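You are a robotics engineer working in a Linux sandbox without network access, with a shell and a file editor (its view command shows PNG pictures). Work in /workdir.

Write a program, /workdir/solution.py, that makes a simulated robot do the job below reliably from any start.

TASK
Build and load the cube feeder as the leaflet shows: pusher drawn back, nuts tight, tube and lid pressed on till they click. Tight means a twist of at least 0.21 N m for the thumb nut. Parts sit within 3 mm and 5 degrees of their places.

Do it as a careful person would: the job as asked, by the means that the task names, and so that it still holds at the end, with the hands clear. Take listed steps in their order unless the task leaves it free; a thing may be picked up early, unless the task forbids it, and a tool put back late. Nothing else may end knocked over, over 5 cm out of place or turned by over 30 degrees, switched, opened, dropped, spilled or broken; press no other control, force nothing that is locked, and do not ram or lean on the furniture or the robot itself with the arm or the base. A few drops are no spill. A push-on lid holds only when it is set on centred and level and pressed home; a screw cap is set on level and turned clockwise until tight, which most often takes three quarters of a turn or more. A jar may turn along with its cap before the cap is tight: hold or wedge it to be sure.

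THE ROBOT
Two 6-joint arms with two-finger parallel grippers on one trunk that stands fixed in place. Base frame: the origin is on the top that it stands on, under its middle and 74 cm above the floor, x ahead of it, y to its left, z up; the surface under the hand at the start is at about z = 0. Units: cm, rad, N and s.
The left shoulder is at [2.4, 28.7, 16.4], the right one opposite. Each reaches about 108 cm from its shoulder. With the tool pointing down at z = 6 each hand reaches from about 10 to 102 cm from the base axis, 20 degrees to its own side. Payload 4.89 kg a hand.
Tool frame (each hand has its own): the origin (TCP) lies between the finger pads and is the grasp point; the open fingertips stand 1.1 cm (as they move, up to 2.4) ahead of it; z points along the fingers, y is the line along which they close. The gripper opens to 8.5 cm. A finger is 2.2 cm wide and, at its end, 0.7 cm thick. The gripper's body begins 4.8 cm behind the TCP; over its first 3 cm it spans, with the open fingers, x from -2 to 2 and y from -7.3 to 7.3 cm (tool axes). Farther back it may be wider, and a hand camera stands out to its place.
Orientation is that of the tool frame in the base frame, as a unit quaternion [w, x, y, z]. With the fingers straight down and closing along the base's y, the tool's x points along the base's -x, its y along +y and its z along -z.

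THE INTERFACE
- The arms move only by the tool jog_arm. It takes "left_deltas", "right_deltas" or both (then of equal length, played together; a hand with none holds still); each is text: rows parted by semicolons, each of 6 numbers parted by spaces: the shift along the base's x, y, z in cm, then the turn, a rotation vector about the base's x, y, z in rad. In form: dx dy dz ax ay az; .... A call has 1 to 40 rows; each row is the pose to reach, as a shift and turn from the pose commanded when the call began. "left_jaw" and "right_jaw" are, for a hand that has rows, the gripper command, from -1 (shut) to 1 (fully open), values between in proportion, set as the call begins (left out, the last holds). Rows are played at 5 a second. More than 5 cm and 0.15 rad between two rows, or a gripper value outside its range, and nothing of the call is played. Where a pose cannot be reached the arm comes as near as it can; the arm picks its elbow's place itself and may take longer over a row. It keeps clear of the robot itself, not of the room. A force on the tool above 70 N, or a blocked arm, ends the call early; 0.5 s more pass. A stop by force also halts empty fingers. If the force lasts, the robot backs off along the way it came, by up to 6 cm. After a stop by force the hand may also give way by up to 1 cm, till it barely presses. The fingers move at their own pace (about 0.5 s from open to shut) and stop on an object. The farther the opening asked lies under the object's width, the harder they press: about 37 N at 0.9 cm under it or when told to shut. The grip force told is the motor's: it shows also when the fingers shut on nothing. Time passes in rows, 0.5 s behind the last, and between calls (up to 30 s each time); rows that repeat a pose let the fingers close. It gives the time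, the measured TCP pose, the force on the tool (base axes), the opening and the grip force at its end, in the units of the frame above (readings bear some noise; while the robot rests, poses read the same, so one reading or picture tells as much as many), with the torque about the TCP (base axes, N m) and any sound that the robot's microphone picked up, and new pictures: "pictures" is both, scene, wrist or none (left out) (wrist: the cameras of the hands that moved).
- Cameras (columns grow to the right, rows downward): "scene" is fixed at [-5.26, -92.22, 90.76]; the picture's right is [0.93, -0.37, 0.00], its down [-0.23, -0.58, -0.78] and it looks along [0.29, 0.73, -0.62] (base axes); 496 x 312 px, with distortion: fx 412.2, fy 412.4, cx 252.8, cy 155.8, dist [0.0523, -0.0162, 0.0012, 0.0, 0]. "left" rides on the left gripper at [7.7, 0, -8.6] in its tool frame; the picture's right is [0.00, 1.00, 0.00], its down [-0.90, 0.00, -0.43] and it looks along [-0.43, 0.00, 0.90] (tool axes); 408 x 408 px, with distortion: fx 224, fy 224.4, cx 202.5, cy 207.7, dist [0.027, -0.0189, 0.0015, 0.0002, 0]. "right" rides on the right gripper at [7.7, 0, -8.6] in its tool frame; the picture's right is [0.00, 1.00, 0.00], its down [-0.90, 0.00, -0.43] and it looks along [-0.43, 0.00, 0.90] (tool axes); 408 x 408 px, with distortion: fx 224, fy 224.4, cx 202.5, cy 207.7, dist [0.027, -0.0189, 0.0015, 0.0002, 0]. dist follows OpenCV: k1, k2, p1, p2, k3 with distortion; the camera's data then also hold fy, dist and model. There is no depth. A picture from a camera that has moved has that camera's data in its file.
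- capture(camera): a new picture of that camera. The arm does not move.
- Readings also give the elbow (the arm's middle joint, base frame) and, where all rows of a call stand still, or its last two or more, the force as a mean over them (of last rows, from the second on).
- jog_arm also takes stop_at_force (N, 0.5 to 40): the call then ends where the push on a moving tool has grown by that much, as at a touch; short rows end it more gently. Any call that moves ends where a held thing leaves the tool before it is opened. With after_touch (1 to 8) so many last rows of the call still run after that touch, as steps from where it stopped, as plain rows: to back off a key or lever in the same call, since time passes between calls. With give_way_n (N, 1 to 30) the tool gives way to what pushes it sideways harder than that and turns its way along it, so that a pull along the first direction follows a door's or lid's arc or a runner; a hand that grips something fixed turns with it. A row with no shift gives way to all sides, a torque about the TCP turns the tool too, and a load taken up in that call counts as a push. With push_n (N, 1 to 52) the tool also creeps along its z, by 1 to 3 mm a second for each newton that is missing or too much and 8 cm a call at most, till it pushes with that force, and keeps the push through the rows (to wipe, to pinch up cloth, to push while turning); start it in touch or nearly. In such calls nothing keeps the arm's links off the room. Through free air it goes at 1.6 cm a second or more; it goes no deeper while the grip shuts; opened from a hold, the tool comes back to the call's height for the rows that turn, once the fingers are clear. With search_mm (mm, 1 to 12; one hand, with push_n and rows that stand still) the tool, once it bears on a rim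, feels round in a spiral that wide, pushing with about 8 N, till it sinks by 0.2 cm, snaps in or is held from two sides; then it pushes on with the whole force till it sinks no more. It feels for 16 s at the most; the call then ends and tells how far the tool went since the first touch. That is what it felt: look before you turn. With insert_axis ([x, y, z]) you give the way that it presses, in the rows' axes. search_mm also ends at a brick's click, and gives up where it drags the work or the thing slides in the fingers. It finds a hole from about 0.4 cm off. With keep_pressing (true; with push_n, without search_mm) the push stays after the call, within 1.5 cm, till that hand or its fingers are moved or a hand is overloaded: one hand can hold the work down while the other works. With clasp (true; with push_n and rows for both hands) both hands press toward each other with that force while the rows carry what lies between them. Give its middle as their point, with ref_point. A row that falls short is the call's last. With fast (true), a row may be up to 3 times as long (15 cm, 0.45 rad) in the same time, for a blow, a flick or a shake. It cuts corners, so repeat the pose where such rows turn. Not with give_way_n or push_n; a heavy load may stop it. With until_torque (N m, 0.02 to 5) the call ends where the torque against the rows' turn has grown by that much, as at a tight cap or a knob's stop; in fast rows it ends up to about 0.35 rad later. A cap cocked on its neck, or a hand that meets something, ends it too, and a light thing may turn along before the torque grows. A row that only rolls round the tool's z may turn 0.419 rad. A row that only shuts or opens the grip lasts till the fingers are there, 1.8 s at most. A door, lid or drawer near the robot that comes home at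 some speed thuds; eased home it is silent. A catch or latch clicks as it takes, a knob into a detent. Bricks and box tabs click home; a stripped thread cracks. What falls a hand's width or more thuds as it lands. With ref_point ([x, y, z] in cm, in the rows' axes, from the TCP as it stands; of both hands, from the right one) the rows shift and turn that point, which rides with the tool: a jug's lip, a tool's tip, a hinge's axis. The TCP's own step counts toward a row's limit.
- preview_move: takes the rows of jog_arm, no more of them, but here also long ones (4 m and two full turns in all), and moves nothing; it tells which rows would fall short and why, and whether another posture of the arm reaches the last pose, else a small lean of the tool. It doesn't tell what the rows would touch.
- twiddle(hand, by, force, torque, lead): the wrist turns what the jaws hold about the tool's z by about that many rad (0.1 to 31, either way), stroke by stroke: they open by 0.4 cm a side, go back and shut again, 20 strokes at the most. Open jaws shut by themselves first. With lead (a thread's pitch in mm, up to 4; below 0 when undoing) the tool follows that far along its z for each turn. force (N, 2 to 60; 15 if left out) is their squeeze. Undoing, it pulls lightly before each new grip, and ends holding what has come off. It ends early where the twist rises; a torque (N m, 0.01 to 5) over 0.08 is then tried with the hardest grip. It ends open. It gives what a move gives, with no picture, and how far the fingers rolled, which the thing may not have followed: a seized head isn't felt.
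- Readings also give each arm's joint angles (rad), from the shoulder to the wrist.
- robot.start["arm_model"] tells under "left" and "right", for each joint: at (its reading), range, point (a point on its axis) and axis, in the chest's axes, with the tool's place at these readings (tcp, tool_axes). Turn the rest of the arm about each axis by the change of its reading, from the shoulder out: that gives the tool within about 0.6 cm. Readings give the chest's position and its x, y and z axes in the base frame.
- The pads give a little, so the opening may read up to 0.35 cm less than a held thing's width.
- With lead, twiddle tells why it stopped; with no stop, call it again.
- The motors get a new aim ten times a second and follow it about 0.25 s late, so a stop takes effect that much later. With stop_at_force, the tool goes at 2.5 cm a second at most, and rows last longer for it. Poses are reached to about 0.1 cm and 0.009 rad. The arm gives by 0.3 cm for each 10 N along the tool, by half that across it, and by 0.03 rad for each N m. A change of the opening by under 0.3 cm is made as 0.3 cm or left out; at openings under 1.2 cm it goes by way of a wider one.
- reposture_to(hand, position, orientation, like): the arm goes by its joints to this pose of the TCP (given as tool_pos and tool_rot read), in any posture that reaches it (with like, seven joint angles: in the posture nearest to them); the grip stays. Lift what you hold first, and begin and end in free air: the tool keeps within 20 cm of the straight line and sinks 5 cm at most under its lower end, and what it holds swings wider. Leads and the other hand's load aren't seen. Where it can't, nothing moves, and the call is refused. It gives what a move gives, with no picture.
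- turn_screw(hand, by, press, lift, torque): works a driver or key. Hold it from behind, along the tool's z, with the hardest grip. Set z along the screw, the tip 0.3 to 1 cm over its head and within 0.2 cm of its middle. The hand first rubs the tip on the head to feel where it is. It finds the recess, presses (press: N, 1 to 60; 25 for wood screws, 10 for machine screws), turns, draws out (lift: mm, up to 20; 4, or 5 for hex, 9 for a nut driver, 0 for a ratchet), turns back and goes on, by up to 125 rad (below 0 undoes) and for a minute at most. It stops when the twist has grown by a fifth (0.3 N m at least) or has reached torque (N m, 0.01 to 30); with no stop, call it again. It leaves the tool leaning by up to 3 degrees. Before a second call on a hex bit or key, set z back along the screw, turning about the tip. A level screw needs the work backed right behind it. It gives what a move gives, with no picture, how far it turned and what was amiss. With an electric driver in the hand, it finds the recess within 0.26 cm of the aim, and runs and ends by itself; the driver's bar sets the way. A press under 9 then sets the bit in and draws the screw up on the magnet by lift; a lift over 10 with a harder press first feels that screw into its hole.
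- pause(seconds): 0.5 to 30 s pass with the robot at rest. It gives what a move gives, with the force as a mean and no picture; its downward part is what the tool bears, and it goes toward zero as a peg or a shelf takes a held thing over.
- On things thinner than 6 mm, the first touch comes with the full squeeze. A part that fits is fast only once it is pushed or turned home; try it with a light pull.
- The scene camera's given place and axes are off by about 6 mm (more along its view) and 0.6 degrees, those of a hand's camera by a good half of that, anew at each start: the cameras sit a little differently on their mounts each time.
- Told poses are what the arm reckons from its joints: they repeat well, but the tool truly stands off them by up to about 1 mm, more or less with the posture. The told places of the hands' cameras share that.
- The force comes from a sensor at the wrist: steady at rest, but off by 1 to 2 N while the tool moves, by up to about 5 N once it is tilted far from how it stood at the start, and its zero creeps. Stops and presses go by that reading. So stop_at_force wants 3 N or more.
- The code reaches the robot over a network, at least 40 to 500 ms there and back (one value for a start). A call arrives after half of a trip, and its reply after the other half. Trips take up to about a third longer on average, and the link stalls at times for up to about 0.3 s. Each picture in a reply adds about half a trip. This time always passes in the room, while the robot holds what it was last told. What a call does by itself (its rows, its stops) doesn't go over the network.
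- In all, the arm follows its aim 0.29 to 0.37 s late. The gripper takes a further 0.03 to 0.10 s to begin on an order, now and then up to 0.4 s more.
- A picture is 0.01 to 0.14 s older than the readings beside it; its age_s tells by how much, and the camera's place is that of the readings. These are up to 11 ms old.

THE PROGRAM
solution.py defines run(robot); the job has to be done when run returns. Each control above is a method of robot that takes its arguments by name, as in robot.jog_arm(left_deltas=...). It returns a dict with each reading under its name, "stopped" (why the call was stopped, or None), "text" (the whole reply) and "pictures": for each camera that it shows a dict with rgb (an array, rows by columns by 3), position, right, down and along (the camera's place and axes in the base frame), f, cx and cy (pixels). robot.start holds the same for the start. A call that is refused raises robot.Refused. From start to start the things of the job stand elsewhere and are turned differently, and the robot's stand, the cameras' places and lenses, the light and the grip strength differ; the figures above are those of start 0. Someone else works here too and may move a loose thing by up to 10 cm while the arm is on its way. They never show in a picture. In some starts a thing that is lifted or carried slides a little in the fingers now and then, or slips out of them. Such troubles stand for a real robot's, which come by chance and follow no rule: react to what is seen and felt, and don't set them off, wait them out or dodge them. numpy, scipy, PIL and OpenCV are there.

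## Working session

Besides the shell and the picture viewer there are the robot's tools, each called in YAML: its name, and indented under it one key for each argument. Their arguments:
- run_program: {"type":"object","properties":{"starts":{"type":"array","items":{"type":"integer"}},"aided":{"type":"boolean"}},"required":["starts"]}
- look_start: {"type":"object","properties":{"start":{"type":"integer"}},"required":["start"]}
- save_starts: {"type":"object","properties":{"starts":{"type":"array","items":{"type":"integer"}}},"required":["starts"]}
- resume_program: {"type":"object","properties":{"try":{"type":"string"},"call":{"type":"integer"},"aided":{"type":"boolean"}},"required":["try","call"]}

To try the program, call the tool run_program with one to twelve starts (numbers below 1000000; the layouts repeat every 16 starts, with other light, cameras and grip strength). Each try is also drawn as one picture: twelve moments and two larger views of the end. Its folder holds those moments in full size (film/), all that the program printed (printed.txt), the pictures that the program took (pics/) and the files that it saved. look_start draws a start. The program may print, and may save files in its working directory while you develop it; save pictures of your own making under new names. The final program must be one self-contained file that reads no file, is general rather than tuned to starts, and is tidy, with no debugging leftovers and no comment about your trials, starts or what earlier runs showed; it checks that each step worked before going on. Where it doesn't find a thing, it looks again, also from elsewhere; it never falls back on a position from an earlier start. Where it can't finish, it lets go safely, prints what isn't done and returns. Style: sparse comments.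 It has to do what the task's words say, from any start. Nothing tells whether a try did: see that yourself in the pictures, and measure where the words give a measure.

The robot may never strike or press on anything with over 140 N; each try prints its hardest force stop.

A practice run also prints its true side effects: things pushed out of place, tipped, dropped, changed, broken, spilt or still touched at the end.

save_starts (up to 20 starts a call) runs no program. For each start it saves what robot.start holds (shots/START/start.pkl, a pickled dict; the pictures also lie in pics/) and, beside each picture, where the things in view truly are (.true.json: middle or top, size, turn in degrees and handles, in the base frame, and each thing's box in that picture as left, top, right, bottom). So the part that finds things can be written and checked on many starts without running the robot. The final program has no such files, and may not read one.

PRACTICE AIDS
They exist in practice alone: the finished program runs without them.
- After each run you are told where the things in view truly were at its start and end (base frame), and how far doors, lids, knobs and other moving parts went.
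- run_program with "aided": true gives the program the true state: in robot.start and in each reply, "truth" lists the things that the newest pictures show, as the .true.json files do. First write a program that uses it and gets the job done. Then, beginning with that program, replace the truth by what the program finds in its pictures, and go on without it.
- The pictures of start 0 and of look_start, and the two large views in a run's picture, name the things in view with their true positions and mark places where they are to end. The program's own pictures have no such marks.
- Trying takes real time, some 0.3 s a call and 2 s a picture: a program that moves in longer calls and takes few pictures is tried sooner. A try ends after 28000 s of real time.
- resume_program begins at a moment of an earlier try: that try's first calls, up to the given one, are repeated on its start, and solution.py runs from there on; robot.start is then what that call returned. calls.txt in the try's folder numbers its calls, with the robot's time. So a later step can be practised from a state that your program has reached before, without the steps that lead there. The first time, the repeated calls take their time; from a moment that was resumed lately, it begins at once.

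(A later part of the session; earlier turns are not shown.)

```bash
cd /workdir/dev && sed -n 1,480p p4_task.py
```

```text
# ---------------------------------------------------------------- the job

ORDER = ("pusher", "bridge", "first nut", "second nut", "tube", "red cube", "yellow cube", "green cube", "lid")
PUSHER_BACK, PUSHER_ENTRY, PUSHER_GAP = -3.9, 0.55, 0.33
LID_DEPTH = 0.8
BOUNCE_BACK, BOUNCE_AHEAD = -0.25, 0.19
MOST_FAILURES = 14
NUT_WIDTH, RUN_DOWN, NUT_TWIST, LEAST_TWIST = 2.9, 25.0, 0.31, 0.26
CLOSE_UPS = ((-1, 4.5, 15), (-8, -4.5, 15))
FEEDER_LEVELS = BOARD_TOP + np.array([FLOOR, 2.3, BLOCK_TOP, SOCKET_TOP, DECK + TUBE_HEIGHT])
PLATE_SPOTS = [(x, y, FLOOR + 1) for x in (-7, -4, 6.5) for y in (-4, 4)] + [(5.2, 0, FLOOR + 1)]
LEVEL = (1, 1, 0.001, 1e-4, 1e-4, 0.2)


def note(*words):
    print(*words)


class Hands:
    """Moves the arms about without touching anything."""

    def __init__(self, robot):
        readings = dict(robot.start)
        self.arms = {side: Arm(robot, side, readings) for side in ("left", "right")}
        self.bench = Bench()
        self.parts = self.bench.parts
        self.busy = self.upset = None

    def outline(self, arm, width):
        """Points on the hand and its load, also where the load would hang if it slid."""
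        points = hand_points(round(width, 1))
        if arm.part is None:
            return points
        load = apply(arm.grip, arm.part.shape.hull)
        return np.vstack([points, load, load + arm.overlap * UP])

    def route(self, arm, start, goal, roll, width):
        """Poses from start to goal that climb over whatever lies between. A load is carried low."""
        points = self.outline(arm, max(arm.width, width or 0))
        far = norm(goal[:2, 3] - start[:2, 3]) > 4 or norm(turn_between(start, goal)) > 0.3
        floor = 0 if not far else 2.0 if arm.part else 7.5
        level = placed(goal, (*goal[:2, 3], start[2, 3]))
        poses = [start] + arm.line(start, level, roll, 3.0)
        ends = np.array([start[2, 3], goal[2, 3]])
        lows = np.full(len(poses), ends.min()) if arm.part else np.linspace(*ends, len(poses))
        heights = []
        for T, z in zip(poses, lows):
            z = max(z, floor - (points @ T[2, :3]).min())
            while z < 40 and self.bench.room(placed(T, (*T[:2, 3], z)), points, arm.part)[1] < 0.5 + 0.7 * far:
                z += 0.7
            heights.append(z)
        heights[0], heights[-1] = max(heights[0], ends[0]), max(heights[-1], ends[1])
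        apart = np.abs(np.subtract.outer(range(len(poses)), range(len(poses))))
        heights = (np.array(heights) - 3.0 * np.maximum(apart - 1, 0)).max(1)
        poses = [placed(T, (*T[:2, 3], z)) for T, z in zip(poses, heights)]
        up = arm.line(start, poses[0]) if heights[0] > ends[0] + 0.1 else []
        down = poses[-1:] + arm.line(poses[-1], goal, stride=2.5) if heights[-1] > ends[1] + 0.1 else []
        return up + poses[0 if up else 1:] + down

    def travel(self, arm, goal, width=None):
        q = arm.solve(goal, 0, 0.05)
        if q is None:
            raise Trouble(f"the {arm.side} arm cannot reach {goal[:3, 3].round(1)}")
        start, roll = arm.tool, arm.roll_sign * (q[-1] - arm.joints[-1])
        path = self.route(arm, start, goal, roll, width)
        if any(arm.solve(T, -0.5, 0.03) is None for T in path[1:-1:2]):
            path = self.detour(arm, goal, width) or path
        arm.follow(path + [goal], width)
        if norm(arm.tool[:3, 3] - goal[:3, 3]) > 0.3 or norm(turn_between(arm.tool, goal)) > 0.02:
            arm.move(goal)
        if norm(arm.tool[:3, 3] - goal[:3, 3]) > 0.5 or norm(turn_between(arm.tool, goal)) > 0.04:
            arm.missed.append(goal)
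            raise Trouble(f"the {arm.side} arm fell short of {goal[:3, 3].round(1)}")

    def detour(self, arm, goal, width):
        """A way round, farther out from the arm's foot, with the turning done out there."""
        points = self.outline(arm, max(arm.width, width or 0))
        for distance in (8, 15):
            stops = [arm.tool, arm.tool, goal, goal]
            for k in (1, 2):
                out = stops[k][:2, 3] - arm.points[0][:2]
                push = np.clip(25 + distance - norm(out), 0, distance)
                stops[k] = shifted(stops[k], (*(out / norm(out) * push), 2))
                while stops[k][2, 3] < 40 and min(self.bench.room(stops[k], points, arm.part)) < 1.5:
                    stops[k] = shifted(stops[k], UP)
            angles = [arm.joints] + [arm.solve(T, 0, 0.05) for T in stops[1:]]
            if all(q is not None for q in angles):
                path = sum((self.route(arm, A, B, arm.roll_sign * (b[-1] - a[-1]), width)
                            for A, B, a, b in zip(stops, stops[1:], angles, angles[1:])), [])
                if all(arm.solve(T, -0.5, 0.03) is not None for T in path[1:-1:2]):
                    note("detour", distance)
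                    return path
        note("no detour")
        return None

    def take_turn(self, arm):
        """Gets the other arm out of the way."""
        if self.busy is not arm:
            other = next(other for other in self.arms.values() if other is not arm)
            self.travel(other, other.rest)
            self.busy = arm

    def leaning(self, arm, point, lean):
        """A turn that leans the hand's top away from the arm's foot."""
        out = np.r_[point[:2] - arm.points[0][:2], 0]
        return pose(turn=lean * np.cross(UP, out / norm(out)))

    def view_poses(self, arm, point, offsets, yaw):
        """Tool poses that put the camera at these offsets from a point, turned as near to yaw as can be reached."""
        points = self.outline(arm, arm.width if arm.part else FULL_OPEN)
        for rise, lean, turn in itertools.product((0, 4, 9), (0, 0.3, 0.55), (0, 0.6, -0.6, 1.3, -1.3, 2.1, -2.1, PI)):
            R = self.leaning(arm, point, lean) @ rot_z(yaw + turn)
            poses = [placed(R @ DOWN, point + apply(R, offset + rise * UP) - apply(R @ DOWN, CAMERA[:3, 3]))
                     for offset in offsets]
            if all(min(self.bench.room(T, points, arm.part)) > 1.0 and arm.solve(T) is not None for T in poses):
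                return poses
        raise Trouble(f"the {arm.side} camera cannot get a view of {point.round(1)}")

    def look_at(self, arm, point, offsets, yaw=0.0):
        self.take_turn(arm)
        views = []
        for T in self.view_poses(arm, np.asarray(point, float), np.array(offsets, float), yaw):
            self.travel(arm, T, None if arm.part else FULL_OPEN)
            views.append(arm.look())
            views[-1].mark_plate(self.bench.assembly())
        return views

    def arms_near(self, point, bias=0.0):
        sides = ("left", "right") if point[1] > self.bench.base[1, 3] / 2 + bias else ("right", "left")
        return [self.arms[side] for side in sides]


class Finder(Hands):
    """Keeps track of where things are."""

    def survey(self, x=36.0, height=42.0):
        R, views = rot_y(0.21) @ DOWN, []
        for side, ys in (("left", (24, 4)), ("right", (-36, -16))):
            arm = self.arms[side]
            if arm.tool[2, 3] < 29:
                self.travel(arm, placed(DOWN, (max(arm.tool[0, 3], 38), arm.tool[1, 3], 31)))
            self.take_turn(arm)
            for y in ys:
                self.travel(arm, placed(R, (x, y, height) - apply(R, CAMERA[:3, 3])), FULL_OPEN)
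                views.append(arm.look())
        return views

    def sight_base(self, views):
        fits = []
        for T in base_guesses(views):
            near = sorted(views, key=lambda v: norm(v.camera[:2, 3] - T[:2, 3]))[:1]
            blockers = [(shape, T @ inv(self.bench.base) @ place) for shape, place in self.bench.assembly()[1:]]
            T = align(BASE, T, near, (5, 4, 3, 2, 1.5), (3, 3, 0.3, 0.01, 0.01, 1), blockers=blockers)
            fits.append((support(BASE, T, near, blockers=blockers), T))
        score, T = max(fits, key=lambda f: f[0], default=(0, None))
        note("base seen", [round(f[0], 2) for f in fits])
        if score < 0.5:
            raise Trouble("the feeder base is not in view")
        self.move_base(placed(T, (*T[:2, 3], BOARD_TOP)))

    def move_base(self, T):
        for part in self.parts.values():
            if part.fitted:
                part.pose = T @ inv(self.bench.base) @ part.pose
        self.bench.base = T

    def track_base(self, views, held=(), spread=FLAT):
        """Updates the base's pose; tells whether it is still about where it was."""
        blockers = self.bench.assembly()[1:] + list(held)
        T = align(BASE, self.bench.base, views, (6, 4, 3, 2, 1.5, 1.2), spread, blockers=blockers)
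        score = support(BASE, T, views, blockers=blockers)
        note("base", round(score, 2), (T[:3, 3] - self.bench.base[:3, 3]).round(3), round(np.degrees(wrap(yaw_of(T) - yaw_of(self.bench.base))), 2))
        if score > 0.5:
            self.move_base(T)
        return score > 0.5

    def check_base(self, arm, views, strict=False):
        if not self.track_base(views):
            self.find_base(arm)
            if strict:
                raise Trouble("the feeder base is not where it was")

    def find_base(self, arm):
        views = self.look_at(arm, self.bench.base[:3, 3], [(-2, 0, 32)])
        self.sight_base(views)
        views = self.look_at(arm, self.bench.base[:3, 3], [(-1, 4, 28), (-8, -4, 28)])
        if not self.track_base(views, spread=(3, 3, 0.02, 0.01, 0.01, 1)):
            raise Trouble("the feeder base cannot be made out")

    def calibrate_arm(self, arm):
        middle = apply(self.bench.base, (0, 0, 3))
        views = self.look_at(arm, middle, [(-1, 0, 24)])
        for yaw, offset in ((0.0, (-10, 0, 15)), (1.5, (-7, 0, 16)), (-1.5, (-7, 0, 16)), (-2.4, (-4, 0, 17))):
            views += self.look_at(arm, middle, [offset], arm.sign * yaw)
        T = calibrate(arm.eye, BASE, self.bench.base, views, 0.02)
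        scores = [support(BASE, T, [view]) for view in views]
        note("calibrated", arm.side, np.round(scores, 2), arm.eye.mount[:3, 3].round(3),
             np.degrees(turn_between(np.eye(4), arm.eye.mount)).round(2), round(arm.eye.zoom, 4),
             T[:3, 3].round(2), np.degrees(turn_between(np.eye(4), T)).round(2))
        if min(scores) < 0.5:
            arm.eye.mount, arm.eye.zoom = np.eye(4), 1.0
            raise Trouble("the views of the base do not agree")
        arm.calibrated = True
        self.move_base(T)

    def take_stock(self):
        bench = self.bench
        views = self.survey()
        bench.board = find_board(views)
        bench.leaflet = None if bench.board is None else find_leaflet(views, bench.board)
        if bench.leaflet is None:
            raise Trouble("the board or the leaflet is not in view")
        self.sight_base(views)
        for side in ("right", "left"):
            if not self.arms[side].calibrated:
                self.calibrate_arm(self.arms[side])
        bench.board = align(BOARD, bench.board, views, (4, 3, 2, 1.5), FLAT)
        note("board", bench.board[:2, 3].round(2), np.degrees(yaw_of(bench.board)).round(1), "leaflet", bench.leaflet[:2, 3].round(1))
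        for part in self.parts.values():
            part.pose = None
        for part in self.parts.values():
            self.sight(part, views, 0.55)
        bench.note_clutter(views)

    def blockers_for(self, part, on_feeder=None):
        """What may hide the part or pass for it; for a part that lies on the feeder, only the latter."""
        if self.bench.on_feeder(part.middle) if on_feeder is None else on_feeder:
            return [(p.shape, p.pose) for p in self.parts.values()
                    if p is not part and p.pose is not None and p.colour == part.colour]
        return [(shape, T) for shape, T in self.bench.things(part)
                if shape is not LEAFLET and (shape is not BASE or part.colour == "dark")]

    def loose_parts(self):
        return [p for p in self.parts.values() if not p.fitted and all(p is not arm.part for arm in self.arms.values())]

    def sight(self, part, views, least, near=None, on_feeder=False):
        """Takes the best match wherever the part's colour shows in the work area, if it is good enough."""
        bench, shown = self.bench, self.blockers_for(part, on_feeder)
        top = max(apply(T, shape.corners)[:, 2].max() for shape, T in bench.assembly())
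        levels = [z for z in FEEDER_LEVELS if z < top + 0.5] if on_feeder else [BOARD_TOP]
        spots = [(view, uv, view.point_at(uv, z + part.shape.centre[2]), z)
                 for view in views for uv in blobs(view, part, shown) for z in levels]
        if on_feeder and part.colour == "dark":
            spots += [(view, view.project(point)[0], point, levels[0])
                      for view in views for point in apply(bench.base, PLATE_SPOTS) if view.sees(point)[0]]
        spots.sort(key=lambda s: norm(s[2] - s[0].camera[:3, 3]))
        done, found = [], []
        for view, uv, point, z in spots:
            summit = view.point_at(uv, 2 * part.shape.middle[2])
            wanted = bench.on_feeder(point) if on_feeder else bench.in_work_area(summit)
            too_far = near is not None and norm((point - near)[:2]) > 18
            if not wanted or too_far or any(norm(point - p) < 1.2 for p in done):
                continue
            done.append(point)
            others = sorted((v for v in views if v is not view and v.sees(point)[0]),
                            key=lambda v: norm(v.camera[:3, 3] - point))
            floor = z if on_feeder else bench.level_at(point)
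            for finalists in (3, 9):
                score, T = recognise(part, [view] + others[:1], uv, floor, bench.bed_gap, shown, finalists)
                if not 0.4 < score < 0.75:
                    break
            middle, gaps = apply(T, part.shape.middle), bench.part_gap(apply(T, part.shape.hull), part)
            doubts = sum(norm(middle - p) < 2 for p in part.false_alarms) + bench.cluttered(middle)
            if bench.in_work_area(middle) and np.percentile(gaps, 12) > -0.15:
                found.append((score - 0.1 * doubts, T))
                if found[-1][0] > 0.8:
                    break
        found.sort(key=lambda f: -f[0])
        note("sighted", part.name, on_feeder, [(round(float(s), 2), apply(T, part.shape.middle).round(1).tolist(), round(np.degrees(tilt_of(T)))) for s, T in found[:2]])
        if found and found[0][0] > least:
            part.pose = found[0][1]
            return True
        return False

    def search(self, part):
        """Looks round where the part was last seen, then on the feeder and over the bench from several heights."""
        if part.last_seen is not None:
            spot = np.r_[part.last_seen[:2], BOARD_TOP]
            if self.sight(part, self.look_at(self.arms_near(spot)[0], spot, [(-2, 5, 30), (-6, -5, 30)]), 0.62, spot):
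                return
        for turn, (x, height, least) in enumerate(((36, 42, 0.58), (28, 38, 0.5), (42, 46, 0.42))):
            if part.last_seen is not None or turn == 2:
                spot = apply(self.bench.base, (0, 0, 4))
                views = self.look_at(self.arms_near(spot)[0], spot, [(-1, 4, 23), (-5, -4, 23)], (0, 1.3, -1.3)[turn])
                if self.sight(part, views, least + 0.1, on_feeder=True):
                    return
            if self.sight(part, self.survey(x, height), least):
                return
        raise Trouble(f"the {part.name} is nowhere to be seen")

    def lose(self, part, where=None):
        part.last_seen = part.middle if where is None else where
        part.pose, part.fitted, part.fast, part.sought = None, False, False, False

    def doubt(self, part):
        part.false_alarms.append(part.middle)
        self.lose(part)

    def review(self, views):
        """Makes sure that the loose parts in these views are still where they were."""
        for part in self.loose_parts():
            if part.pose is not None:
                share = coverage(part, part.pose, views, self.blockers_for(part), unseen=1.0)
                if share < 0.4 and support(part.shape, part.pose, views) < 0.6:
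                    note("doubtful", part.name, round(share, 2))
                    if not self.sight(part, views, 0.62, part.middle) and share < 0.15:
                        self.lose(part)

    def round_up(self, wanted):
        """Looks for the wanted part, and once for any other that is lost, lest the hand run into it."""
        if wanted.pose is None:
            self.search(wanted)
        for part in self.loose_parts():
            if part.pose is None and not part.sought:
                part.sought = True
                with contextlib.suppress(Trouble):
                    self.search(part)

    def overlook(self, arm, part):
        """Looks over the way from the part to the base."""
        views = self.look_at(arm, (2 * part.middle + self.bench.base[:3, 3]) / 3, [(-5, 0, 32)])
        if views[0].sees(apply(self.bench.base, BASE.hull)).mean() > 0.6:
            self.check_base(arm, views)
        self.review(views)

    def examine(self, arm, part):
        """Measures a loose part from close by."""
        middle, heights = part.middle, apply(part.pose, part.shape.corners)[:, 2]
        views = self.look_at(arm, (*middle[:2], heights.max()), CLOSE_UPS, (0, 0, 1.3, -1.3)[part.failures % 4])
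        blockers = self.blockers_for(part)
        uv = views[0].project(apply(part.pose, part.shape.centre))[0]
        floor = max(self.bench.level_at(middle), heights.min() - 0.3)
        score, T = recognise(part, views, uv, floor, self.bench.bed_gap, blockers, 10, part.pose)
        note("examined", part.name, arm.side, round(score, 2), apply(T, part.shape.middle).round(2), np.degrees([yaw_of(T), tilt_of(T)]).round(1))
        if score < 0.6:
            self.doubt(part)
            raise Trouble(f"the {part.name} is not where it was")
        part.pose = self.steadied(part, T, views, blockers)
        self.bench.claim(part)
        return views

    def steadied(self, part, T, views, blockers=()):
        """A part that is nearly level lies quite level, and as high as what it lies on."""
        if tilt_of(T) > 0.07:
            return T
        level = self.bench.level_at(T[:3, 3])
        grounded = abs(T[2, 3] - level) < 0.25
        T = placed(rot_z(yaw_of(T)), (*T[:2, 3], level if grounded else T[2, 3]))
        spread = (3, 3, 0.006 if grounded else 0.3, 1e-4, 1e-4, 1)
        return align(part.shape, T, views, (2, 1.5, 1.2), spread, blockers=blockers)

    def track(self, part, views, held=()):
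        """Refines where a fitted part stands, at its known height."""
        blockers = self.bench.assembly(part) + list(held)
        T = align(part.shape, part.pose, views, (3, 2, 1.5, 1.2), LEVEL, blockers=blockers)
        score = support(part.shape, T, views, blockers=blockers)
        note("tracked", part.name, round(score, 2), (T[:3, 3] - part.pose[:3, 3]).round(2), round(np.degrees(wrap(yaw_of(T) - yaw_of(part.pose))), 1))
        if score > 0.45 and norm(T[:3, 3] - part.pose[:3, 3]) < 0.25:
            part.pose = T


class Handler(Finder):
    """Picks parts up and sets them down."""

    def grasp_room(self, part, grasp, T):
        """How freely the open hand comes down to this grasp on the part lying at T; below 0 if it does not."""
        points, tool = hand_points(grasp.opening), T @ grasp.tool
        drop = reach_of(grasp.width) - reach_of(grasp.opening)
        least = 1.0
        for z in (drop, -1.5, -3.5):
            ground, things = self.bench.room(tool @ pose((0, 0, z)), points, part)
            least = min(least, 3 * (ground - 0.12), things - 0.2)
            if least < 0:
                break
        return least

    @staticmethod
    def reachable(arm, tool):
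        return all(arm.solve(tool @ pose((0, 0, z))) is not None for z in (0, -4))

    def pick(self, arm, part, grasp, views):
        """Checks from just above that the part is still there, and grips it."""
        self.travel(arm, part.pose @ grasp.tool @ pose((0, 0, -3.5)), grasp.opening)
        view = arm.look()
        T = align(part.shape, part.pose, [view], (4, 3, 2), (1, 1, 0.01, 0.01, 0.01, 0.3), held=True)
        there, moved = support(part.shape, T, [view], held=True), norm(apply(T, part.shape.middle) - part.middle)
        note("above", part.name, round(there, 2), (T[:3, 3] - part.pose[:3, 3]).round(2), "lean", round(np.degrees(lean_of(arm.tool))), "depth", grasp.depth, "w", grasp.width)
        if there < 0.4 or moved > 0.35:
            raise Trouble(f"the {part.name} has moved")
        blockers = self.blockers_for(part)
        T = align(part.shape, part.pose, views + [view], (2, 1.5, 1.2), blockers=blockers)
        part.pose = self.steadied(part, T, views + [view], blockers)
        goal = part.pose @ grasp.tool
        if arm.feel(goal, 6, 0.5) and norm(arm.tool[:3, 3] - goal[:3, 3]) > 0.3:
            raise Trouble(f"the fingers met something beside the {part.name}")
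        arm.settle(goal, tolerance=0.07)
        arm.set_width(grasp.width + 0.25)
        arm.set_width(0)
        note("gripped", part.name, arm.width, arm.reading("finger_force"), arm.force)
        if not grasp.width - 0.45 < arm.width < grasp.width + 0.3:
            arm.set_width(max(grasp.opening, arm.width + 0.8))
            raise Trouble(f"the fingers did not close on the {part.name}")
        arm.part, arm.grasp, arm.grip = part, grasp, self.centred(inv(arm.tool) @ part.pose, grasp)
        part.pose = None

    @staticmethod
    def centred(grip, grasp):
        """The pads square and centre the part; only its place between them is kept."""
        error = grip @ grasp.tool
        return pose((error[0, 3], 0, error[2, 3]), (0, turn_between(np.eye(4), error)[1], 0)) @ inv(grasp.tool)

    @staticmethod
    def lift(arm):
        arm.move(shifted(arm.tool, 2.5 * UP), stride=1.0)

    @staticmethod
    def check_grip(arm, view):
        """Measures how the part sits between the fingers; it must still be straight and well held."""
        score, grip = measure_grip(view, arm.part, arm.grip)
        if score > 0.42:
            arm.grip = grip
        swing = tilt_of(arm.grip @ arm.grasp.tool) / (0.16 if arm.part.shape is PUSHER else 0.07)
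        off_centre = arm.part.shape in (TUBE, LID, NUT) and abs(apply(arm.grip, arm.part.shape.middle)[0]) > 0.4
        if score <= 0.42 or arm.overlap < 0.3 or swing > 1 or off_centre:
            raise Trouble(f"the {arm.part.name} has slid in the fingers")

    def release(self, arm):
        arm.part = None
        arm.set_width(arm.grasp.opening)
        arm.back_off(4)

    def free_spots(self, arm, part, near):
        """Empty places on the board that are easy to reach, best first."""
        bench = self.bench
        grid = apply(bench.board, list(itertools.product(np.arange(-19, 19.1), np.arange(-34, 34.1), [BOARD_TOP])))
        gaps = np.minimum(bench.gap(grid + 0.6 * UP, part), bench.gap(grid + 3 * UP, part))
        taken = [*grid[gaps < 0.5], *bench.bad_spots]
        need = norm(np.ptp(part.shape.corners, axis=0)[:2]) / 2 if part.shape is not TUBE else 3.5
        scored = []
        for point, clearance in zip(grid, cKDTree(taken).query(grid)[0]):
            inside = -bench.off_board(point) - need
            if clearance > need + 0.3 and inside > 0 and norm(point[:2] - arm.points[0][:2]) > 31:
                scored.append((min(clearance - need, inside + 2, 4.5) - 0.12 * norm(point - near), point))
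        spots = []
        for _, point in sorted(scored, key=lambda s: -s[0]):
            if all(norm(point - other) > 5 for other in spots):
                spots.append(point)
        return spots[:5]

    def landings(self, arm, part, grasp, R, spots, tool):
        """Poses on the free spots, lying as R, to which this grasp can bring the part."""
        yaws = sorted(spins(12), key=lambda S: norm(turn_between(tool, S @ R @ grasp.tool)))
        for spot, S in itertools.product(spots, yaws):
            T = rest_at(part.shape, S @ R, spot, BOARD_TOP)
            if self.grasp_room(part, grasp, T) > 0 and self.reachable(arm, T @ grasp.tool):
                yield T

    def transfers(self, arm, part, T, stage, patience):
        """Grasps that take the part lying at T, each with a rest in which it can lay it down, best first."""
        options = []
        for cost, grasp, R in lay_downs(part, stage):
            lean = lean_of(T @ grasp.tool)
            if lean < MOST_LEAN and self.bench.headroom(T @ grasp.tool, hand_points(grasp.opening)) > 0.12:
                options.append((cost + lean ** 2, grasp, R))
        roomy = (o[1:] for o in sorted(options, key=lambda o: o[0]) if self.grasp_room(part, o[1], T) > 0)
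        return (o for o in itertools.islice(roomy, patience) if self.reachable(arm, T @ o[0].tool))

    def moving_plan(self, arm, part):
        """A grasp, and a place where it leaves the part upright, or lying so that it can be stood up from there."""
        spots = self.free_spots(arm, part, part.middle)
        for stage in range(1 if part.shape is CUBE else 3):
            tries = collections.Counter()
            for grasp, R in self.transfers(arm, part, part.pose, stage, 80):
                tries[id(R)] += 1
                if tries[id(R)] <= 3 and tries.total() < 30:
                    for T in itertools.islice(self.landings(arm, part, grasp, R, spots, part.pose @ grasp.tool), 12):
                        if stage == 0 or any(self.transfers(arm, part, T, stage - 1, 10)):
                            return grasp, T
```

```bash
cd /workdir/dev && sed -n 481,930p p4_task.py
```

```text
        return None

    def relocate(self, arm, part, views):
        plan = self.moving_plan(arm, part)
        if plan:
            self.pick(arm, part, plan[0], views)
            self.lift(arm)
            self.set_down(arm, plan[1])
        return bool(plan)

    def set_down(self, arm, T):
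        self.travel(arm, shifted(T @ inv(arm.grip), (arm.overlap + 0.8) * UP))
        score, grip = measure_grip(arm.look(), arm.part, arm.grip)
        if score > 0.55 and norm(turn_between(arm.grip, grip)) > 0.1 and arm.solve(T @ inv(grip)) is not None:
            if self.bench.headroom(T @ inv(grip), hand_points(arm.grasp.opening)) > 0.1:
                arm.grip = grip
                arm.move(shifted(T @ inv(grip), 1.5 * UP))
        goal = T @ inv(arm.grip)
        arm.feel(shifted(goal, -0.6 * UP), 3.5, 0.25)
        note("set down", arm.part.name, (arm.tool[:3, 3] - goal[:3, 3]).round(2))
        if arm.tool[2, 3] > goal[2, 3] + 0.7:
            self.bench.bad_spots.append(apply(T, arm.part.shape.middle))
        arm.part.pose = T
        self.release(arm)

    def drags(self, part):
        """Arms, poses with the shut fingertips on the part's top, and shifts that bring it into the open."""
        bench, hull, points = self.bench, apply(part.pose, part.shape.hull), hand_points(0)
        top = np.r_[hull[hull[:, 2] > hull[:, 2].max() - 0.3, :2].mean(0), hull[:, 2].max()]
        ways = [3 * way for way in round_axes(16)
                if all(bench.gap(hull + s * way + 0.3 * UP, part).min() > -0.15 for s in (0.7, 1.5, 3))]
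        ways.sort(key=lambda way: -bench.gap(hull + way + 1.5 * UP, part).mean())
        for lean, way, heading, roll in itertools.product((0, 0.3, 0.6, 0.85), ways[:4], spins(12), spins(4)):
            R = heading @ rot_y(lean) @ DOWN @ roll
            tips = apply(R, points)
            tool = placed(R, top + 0.1 * way - tips[tips[:, 2] < tips[:, 2].min() + 0.05].mean(0))
            poses = (shifted(tool, -0.2 * UP), shifted(tool, way - 0.2 * UP), shifted(tool, 2 * UP))
            if all(min(bench.room(T, points, part)) > 0.15 for T in poses):
                for arm in self.arms_near(top):
                    if all(self.reachable(arm, T) for T in poses):
                        yield arm, tool, way

    def dislodge(self, part):
        """Drags a part that no grasp fits away from what is in the way."""
        for arm, tool, way in itertools.islice(self.drags(part), 1):
            self.take_turn(arm)
            self.travel(arm, shifted(tool, 2 * UP), 0)
            if arm.feel(shifted(tool, -0.6 * UP), 3, 0.25):
                arm.press(3.5, 0.6)
                arm.jog(arm.line(arm.tool, shifted(arm.tool, way), stride=0.3), push_n=3.5)
            note("dragged", part.name, way.round(1), (arm.tool[:3, 3] - tool[:3, 3]).round(2), arm.force, round(np.degrees(lean_of(tool))))
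            self.lift(arm)

    def put_aside(self, arm):
        part = arm.part
        R = arm.tool @ arm.grip
        R = placed(R if tilt_of(R) > 0.5 else rot_z(yaw_of(R)), np.zeros(3))
        T = next(self.landings(arm, part, arm.grasp, R, self.free_spots(arm, part, arm.tool[:3, 3]), arm.tool), None)
        if T is None:
            raise Trouble(f"there is no room to put the {part.name} down")
        self.set_down(arm, T)


class Builder(Handler):
    """Puts each part in its place."""

    bounce = 0.0  # how far toward the outlet the lowest cube has come to rest

    def home_of(self, part):
        chute = self.bench.base @ pose((CHUTE_X, 0, 0))
        if part.shape is PUSHER:
            return self.bench.base @ pose((PUSHER_BACK, 0, FLOOR))
        if part.shape is BRIDGE:
            return chute @ pose((0, 0, BLOCK_TOP))
        if part.shape is NUT:
            return chute @ pose((0, STUD_Y if part.name == "first nut" else -STUD_Y, DECK))
        if part.shape is TUBE:
            return self.parts["bridge"].pose @ pose((0, 0, DECK - BLOCK_TOP))
        if part.shape is LID:
            return self.parts["tube"].pose @ pose((0, 0, TUBE_HEIGHT - LID_DEPTH))
        return chute @ pose((0, 0, FLOOR + CUBE_SIZE * (ORDER.index(part.name) - ORDER.index("red cube"))))

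    def place_of(self, part):
        """Where the hand brings the part, and how far above that it first comes near other parts."""
        if part.shape is PUSHER:
            return self.home_of(part) @ pose((PUSHER_ENTRY, 0, 0)), BLOCK_TOP - FLOOR
        if part.shape is CUBE:
            return self.parts["tube"].pose @ pose((0, 0, TUBE_HEIGHT - 1.3)), 1.3
        entries = {BRIDGE: STUD_TOP - BLOCK_TOP, NUT: STUD_TOP - DECK, TUBE: SOCKET_TOP - DECK, LID: LID_DEPTH}
        return self.home_of(part), entries[part.shape]

    def fitting_plan(self, arm, part):
        """The best grasp that both takes the part where it lies and puts it in its place."""
        if tilt_of(part.pose) > 0.07:
            return None
        place, options = self.place_of(part)[0], []
        for grasp in fitting_grasps(part):
            tool = part.pose @ grasp.tool
            room = self.grasp_room(part, grasp, part.pose)
            if room > 0:
                options.append((room + 0.6 * grasp.play + 0.15 * np.cos(yaw_of(tool @ DOWN)), grasp, tool))
        for _, grasp, tool in sorted(options, key=lambda o: -o[0]):
            if not self.reachable(arm, tool):
                continue
            ends = []
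            for S in (S for S in part.symmetries if S[2, 2] > 0.9):
                end = place @ S @ grasp.tool
                q = arm.solve(end)
                if q is not None and self.bench.gap(apply(shifted(end, UP), HAND_BODY), part).min() > 1:
                    ends.append((arm.roll_sign * q[-1] if part.shape is NUT else abs(yaw_of(end @ DOWN)), S, end))
            if part.shape is NUT and len(ends) < 10:
                return None
            if ends:
                return grasp, min(ends, key=lambda e: e[0])[1]
        return None

    def lies_in_place(self, part):
        """Whether a loose part already stands in its place, though maybe not home."""
        home = self.home_of(part)
        x, y, z = apply(inv(home), part.middle) - part.shape.middle
        turn = tilt_of(part.pose) if part.shape is NUT else turn_apart(part, part.pose, home)
        return abs(x) < (5 if part.shape is PUSHER else 0.3) and abs(y) < 0.3 and z < 0.9 and turn < 0.1

    def arm_for(self, part):
        arms = self.arms_near(part.middle, -6 if part.shape in (PUSHER, BRIDGE, NUT) else 6)
        for plan in (self.fitting_plan, self.moving_plan):
            for arm in arms:
                if plan(arm, part):
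                    return arm
        return arms[0]

    def fetch(self, part):
        """Brings the part to its place, after setting it straight if need be; gives the arm and its goal."""
        self.round_up(part)
        self.overlook(self.arm_for(part), part)
        self.round_up(part)
        for _ in range(5):
            arm = self.arm_for(part)
            views = self.examine(arm, part)
            plan, in_place = self.fitting_plan(arm, part), self.lies_in_place(part)
            if plan:
                self.pick(arm, part, plan[0], views)
                if in_place:
                    return arm, shifted(arm.tool, (self.place_of(part)[0] - arm.tool @ arm.grip)[2, 3] * UP)
                self.lift(arm)
                return arm, self.line_up(arm, plan[1])
            moved = not in_place and self.relocate(arm, part, views)
            if not moved and self.arm_for(part) is arm and not self.make_room(part):
                break
        if not self.lies_in_place(part):
            self.dislodge(part)
        self.doubt(part)
        raise Trouble(f"the {part.name} lies where it cannot be taken")

    def make_room(self, part):
        """Moves the part's nearest loose neighbour away."""
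        others = [p for p in self.loose_parts() if p is not part and p.pose is not None]
        other = min(others, key=lambda p: norm(p.middle - part.middle), default=None)
        if other is None or norm(other.middle - part.middle) > other.shape.radius + part.shape.radius + 3:
            return False
        arm = self.arm_for(other)
        return self.relocate(arm, other, self.examine(arm, other))

    def line_up(self, arm, symmetry):
        """Brings the held part to just above its place, by a picture that shows both."""
        part = arm.part
        for _ in range(2):
            place, entry = self.place_of(part)
            self.travel(arm, shifted(place @ symmetry, (entry + max(arm.overlap + 0.3, 1.3)) * UP) @ inv(arm.grip))
            view = arm.look()
            self.check_grip(arm, view)
            held = [(part.shape, view.tool @ arm.grip)]
            if self.track_base([view], held):
                break
            self.find_base(arm)
        else:
            raise Trouble("the feeder base is not where it was")
        if part.shape in (TUBE, CUBE, LID):
            self.track(self.parts["bridge" if part.shape is TUBE else "tube"], [view], held)
        place, entry = self.place_of(part)
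        goal = place @ symmetry @ inv(arm.grip)
        arm.settle(shifted(goal, (entry + 0.45) * UP), arm.grip[:3, 3])
        return goal

    def slide_in(self, arm, goal, force, slack):
        """Lowers the held part into its place, feeling for the way in if it catches."""
        arm.feel(shifted(goal, -0.3 * UP), 4, 0.25)
        note("lowered", (arm.tool[:3, 3] - goal[:3, 3]).round(2), arm.force)
        for options in ({}, {"search_mm": 3}):
            if arm.tool[2, 3] > goal[2, 3] + slack:
                arm.press(force, **options)
                note("pressed", options, (arm.tool[:3, 3] - goal[:3, 3]).round(2), arm.force)
            if arm.tool[2, 3] > goal[2, 3] + slack and arm.force[2] < force / 2:
                arm.feel(placed(arm.tool, (*arm.tool[:2, 3], goal[2, 3] - 0.3)), 4, 0.25)
                note("lowered again", (arm.tool[:3, 3] - goal[:3, 3]).round(2), arm.force)
        if arm.tool[2, 3] > goal[2, 3] + slack or not arm.holding:
            raise Trouble(f"the {arm.part.name} did not go in")

    def seat_pusher(self, arm, goal):
        self.slide_in(arm, goal, 6, 1.0)
        if arm.tool[2, 3] > goal[2, 3] + 0.2:  # it rubs on a wall: let it sink by itself
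            arm.set_width(arm.grasp.width + 0.7)
            arm.feel(goal, 4, 0.25)
            arm.set_width(0)
            note("let sink", (arm.tool[:3, 3] - goal[:3, 3]).round(2), arm.force, arm.width)
        arm.move(shifted(arm.tool, 0.07 * UP))
        forward, home = self.bench.base[:3, 0], self.home_of(arm.part)
        if self.bounce < BOUNCE_BACK:  # a short stroke brings the lowest cube under the tube
            arm.feel(shifted(arm.tool, PUSHER_GAP * forward), 4, 0.12)
            note("stroke", apply(inv(self.bench.base), (arm.tool @ arm.grip)[:3, 3]).round(2), arm.force)
        for force in (3, 5):
            ahead = (inv(home) @ arm.tool @ arm.grip)[0, 3]
            if ahead > 0.08:
                arm.feel(shifted(arm.tool, -(ahead + 0.3) * forward), force, 0.12)
                note("drawn back", apply(inv(self.bench.base), (arm.tool @ arm.grip)[:3, 3]).round(2), arm.force)

    def seat_bridge(self, arm, goal):
        self.slide_in(arm, goal, 9, 0.3)

    def seat_nut(self, arm, goal):
        self.slide_in(arm, shifted(goal, 0.65 * UP), 5, 0.3)
        arm.roll(arm.roll_left(), push_n=3, until_torque=0.22)
        note("started", (arm.tool[:3, 3] - goal[:3, 3]).round(2), arm.force)

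    def snap_in(self, arm, goal):
        arm.heard = ""
        self.slide_in(arm, goal, 9, 0.55)
        for force in (27, 34, 42):
            arm.press(force, 1.6)
            note("pressed home", (arm.tool[:3, 3] - goal[:3, 3]).round(2), arm.force)
            if "snap" in arm.heard or "click" in arm.heard:
                arm.part.fast = True
                arm.back_off(0.02 * max(arm.force[2], 0))
                return
        raise Trouble(f"the {arm.part.name} did not click")

    def seat_cube(self, arm, goal):
        if arm.feel(goal, 4, 0.25) and arm.tool[2, 3] > goal[2, 3] + 0.4:
            self.slide_in(arm, goal, 6, 0.4)

    def over_nut(self, part, turn, tips):
        """The tool on the nut's axis, its fingertips at this height over the base's foot."""
        return shifted(self.home_of(part) @ rot_z(turn) @ DOWN, (tips - DECK + reach_of(NUT_WIDTH)) * UP)

    def run_down(self, arm, part):
        """Spins the nut with a light grip, the fingertips above the socket, till it bears."""
        point = self.over_nut(part, 0, SOCKET_TOP + 0.18)[:3, 3]
        if norm(arm.tool[:3, 3] - point) > 0.6:
            self.travel(arm, placed(DOWN, point + 2 * UP), 4.4)
            arm.move(placed(DOWN, point), stride=0.6)
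        stroke, turned = 5.75, 0.0
        for _ in range(10):
            arm.roll(min(arm.roll_left() - stroke, 0), width=4.0)
            left = arm.roll_left()
            stopped = arm.roll(stroke, point - arm.tool[:3, 3], NUT_WIDTH - 0.4, until_torque=0.12)["stopped"]
            turned += left - arm.roll_left()
            note("stroke", (arm.tool[:3, 3] - point).round(2), arm.force, round(arm.twist, 2), arm.width, round(left - arm.roll_left(), 1), round(turned, 1))
            if abs(arm.width - NUT_WIDTH) > 0.25:
                arm.set_width(4.4)
                self.lose(part)
                raise Trouble(f"the {part.name} is not on its stud")
            if stopped and (turned > RUN_DOWN or left - arm.roll_left() < 1.5):
                return

    def wrench(self, arm, part):
        """Turns the nut in small steps with a deep, hard grip beside the socket; gives the twist that it bore."""
        starts = [self.over_nut(part, side * PI / 2 + 0.2, DECK + 0.65) for side in (1, -1)]
        starts = [(arm.solve(T, 0, 0.6), T) for T in starts]
        starts = [(abs(q[-1] - arm.joints[-1]), T) for q, T in starts if q is not None]
        if not starts:
            raise Trouble(f"the {part.name} is out of reach")
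        start, best = min(starts, key=lambda s: s[0])[1], 0.0
        arm.set_width(NUT_WIDTH + 0.8)
        arm.roll(arm.roll_sign * (arm.inverse(start)[-1] - arm.joints[-1]), 0.3 * UP, NUT_WIDTH + 0.8)
        for stroke in range(4):
            arm.settle(shifted(start, (0.6 if stroke == 0 else 0) * UP), tolerance=0.06)
            if stroke == 0 and arm.feel(start, 5, 0.25) and arm.tool[2, 3] > start[2, 3] + 0.2:
                raise Trouble(f"the fingers met something beside the {part.name}")
            zero, twists = arm.steady_twist(), []
            arm.set_width(0)
            while len(twists) < 6 and max(twists, default=0) < NUT_TWIST:
                arm.play([np.r_[0, 0, 0, 0.075 * arm.tool[:3, 2]]] * 2)
                twists.append(arm.twist - zero)
            best = max(best, *twists)
            note("wrenched", round(zero, 2), np.round(twists, 2), arm.force, arm.width)
            arm.set_width(NUT_WIDTH + 0.8)
            if not 0.07 < best < NUT_TWIST:
                break
        arm.move(shifted(arm.tool, 0.6 * UP))
        return best

    def tighten(self, arm, part):
        self.take_turn(arm)
        for _ in range(3):
            self.run_down(arm, part)
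            if self.wrench(arm, part) > LEAST_TWIST:
                part.fast = True
                return
        part.fitted = part.fast
        raise Trouble(f"the {part.name} does not come tight")

    def confirm(self, arm, part):
        """Sees whether the part sits in its place."""
        top = apply(self.home_of(part), part.shape.corners)[:, 2].max()
        aim = apply(part.pose, (-4, 0, 0)) if part.shape is PUSHER else part.middle
        offsets = [(-1, 4, 15), (-2, -4, 15)] if part.shape is PUSHER else CLOSE_UPS
        views = self.look_at(arm, (*aim[:2], top), offsets, (0, 1.3, -1.3)[part.failures % 3])
        self.check_base(arm, views, strict=True)
        home, blockers = self.home_of(part), self.bench.assembly(part)
        spread = (1, 0.02, 0.01, 0.002, 0.002, 0.01) if part.shape is PUSHER else (1, 1, 0.5, 0.05, 0.05, 0.3)
        T = align(part.shape, home, views, (6, 5, 4, 3, 2, 1.5, 1.2), spread, axes=home[:3, :3], blockers=blockers)
        score, error = support(part.shape, T, views, blockers=blockers), inv(home) @ T
        share = coverage(part, home, views, self.blockers_for(part))
        turn = tilt_of(error) if part.shape is NUT else norm(turn_between(home, T))
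        note("confirm", part.name, round(score, 2), round(share, 2), error[:3, 3].round(2), np.degrees([tilt_of(error), yaw_of(error)]).round(1))
        felt = part.fast and share > 0.3 and part.failures > 1  # the click or the twist outweighs a poor picture
        if not felt and (score < 0.45 or norm(error[:2, 3]) > 0.28 or abs(error[2, 3]) > 0.35 or turn > 0.08):
            if not part.fast or share < 0.1:
                self.lose(part)
                part.pose = T if score > 0.6 else None
            raise Trouble(f"the {part.name} does not sit in its place")
        self.track(part, views)

    def confirm_cube(self, arm, part):
        """Looks down the tube at how deep the cube lies."""
        views = self.look_at(arm, apply(self.parts["tube"].pose, (0, 0, TUBE_HEIGHT)), [(0, 2.2, 14), (0, -2.2, 14)])
        self.check_base(arm, views, strict=True)
        face = shifted(self.home_of(part), CUBE_SIZE * UP)
        rim = self.parts["tube"].pose[2, 3] + TUBE_HEIGHT - face[2, 3]
        match, height = face_height(views, face, part.colour, np.arange(-1, rim + 2.8, 0.1))
        note("confirm", part.name, round(match, 2), round(height, 2))
        if match < 0.5 or height > rim + 0.3:
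            self.lose(part)
            raise Trouble(f"the {part.name} is not in the tube")
        pusher = self.parts["pusher"]
        if height > 0.6:
            pusher.fitted = pusher.done = False
            raise Trouble(f"the {part.name} has stuck on its way down")
        if part.name == "red cube":
            self.bounce, aside, turn = cube_misfit(views, self.home_of(part), self.bench.assembly(part))
            if part.failures < 4 and self.bounce > BOUNCE_AHEAD and self.nudge_back(part):
                raise Trouble(f"the {part.name} had bounced toward the outlet")
            if part.failures < 3 and self.bounce < BOUNCE_BACK:
                pusher.fitted = pusher.done = False
                raise Trouble(f"the {part.name} has bounced back against the pusher")

    def nudge_back(self, part):
        """Pushes the lowest cube back under the tube with the shut fingertips, if the hand can get there."""
        behind_fingers = hand_points(0)[hand_points(0)[:, 2] < -1.5]
        for lean, arm, sense in itertools.product((0.85, 0.75, 0.62), self.arms_near(part.middle), (1, -1)):
            tip = (CHUTE_X + CUBE_SIZE / 2 + 1.1 * np.cos(lean), 0, FLOOR + 0.17 + 1.1 * np.sin(lean))
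            end = self.bench.base @ Grasp(tip, sense * Y_AXIS, 0, -apply(rot_y(lean), UP), 0).tool
            start = shifted(end, (self.bounce + 0.6) * self.bench.base[:3, 0])
            if all(min(self.bench.room(T, behind_fingers)) > 0.1 and self.reachable(arm, T) for T in (start, end)):
                self.take_turn(arm)
                self.travel(arm, start @ pose((0, 0, -4)), 0)
                if not arm.feel(start, 4):
                    arm.settle(start, (0, 0, reach_of(0)))
                    arm.feel(end, 3, 0.12)
                    note("nudged", lean, sense, (arm.tool[:3, 3] - end[:3, 3]).round(2), arm.force)
                    arm.move(start, stride=1.0)
                arm.back_off(4)
                return True
        return False

    def fit(self, part):
        if not part.fitted:
            arm, goal = self.fetch(part)
            {PUSHER: self.seat_pusher, BRIDGE: self.seat_bridge, NUT: self.seat_nut, TUBE: self.snap_in,
             CUBE: self.seat_cube, LID: self.snap_in}[part.shape](arm, goal)
            part.pose, part.fitted, arm.part = self.home_of(part), True, None
            if part.shape is not NUT:
                self.release(arm)
        if part.shape is NUT:
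            self.tighten(self.busy, part)
            self.busy.back_off(3)
        (self.confirm_cube if part.shape is CUBE else self.confirm)(self.busy, part)

    def recover(self):
        """Gets the hand free and empty after a step went wrong."""
        arm = self.busy
        if arm is None:
            return
        if arm.part is not None:
            arm.set_width(0)
            if not arm.holding:
                part, arm.part = arm.part, None
                self.lose(part, arm.tool[:3, 3])
                if part.shape is CUBE and self.bench.on_feeder(part.last_seen):
                    part.pose, part.fitted = self.home_of(part), True  # it may have fallen into the tube
        if arm.tool[2, 3] < 25:
            arm.back_off(4)
        if arm.part is not None:
            self.put_aside(arm)

    def attempt(self, step, *arguments):
        """Gives what went wrong, if anything did."""
        try:
            if self.upset:
                self.recover()
            step(*arguments)
            self.upset = None
        except Exception as trouble:
            print(f"Setback: {trouble}.")
            note("TROUBLE", repr(trouble))
            self.upset = trouble
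        return self.upset

    def build(self):
        if all(self.attempt(self.take_stock) for _ in range(3)):
            return
        steps = [self.parts[name] for name in ORDER]
        while not all(part.done for part in steps):
            part = next(part for part in steps if not part.done)
            if self.attempt(self.fit, part):
                part.failures += 1
                if part.failures > MOST_FAILURES:
                    return
            else:
                part.done = True
                if part.shape in (TUBE, LID):
                    self.parts["pusher"].done = False  # to be looked at once more

    def withdraw(self):
        """Leaves both hands empty and clear of the work."""
        arm = self.busy
        if arm is None:
            return
        if all(self.attempt(lambda: None) for _ in range(2)) and arm.part is not None:
            with contextlib.suppress(Trouble):
                arm.feel(placed(arm.tool, (*arm.tool[:2, 3], 0)), 4)
            with contextlib.suppress(Trouble):
                self.release(arm)
        with contextlib.suppress(Trouble):
            self.travel(arm, arm.rest)


def run(robot):
    builder = Builder(robot)
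    builder.build()
    cause = builder.upset
    builder.withdraw()
    undone = [name for name in ORDER if not builder.parts[name].done]
    if abs(builder.bounce) > 0.3:
        print("The red cube lies over 3 mm off its place and could not be pushed there.")
    print(f"Not done: {', '.join(undone)}. Stopped because {cause}." if undone else "The feeder is built and loaded.")
```

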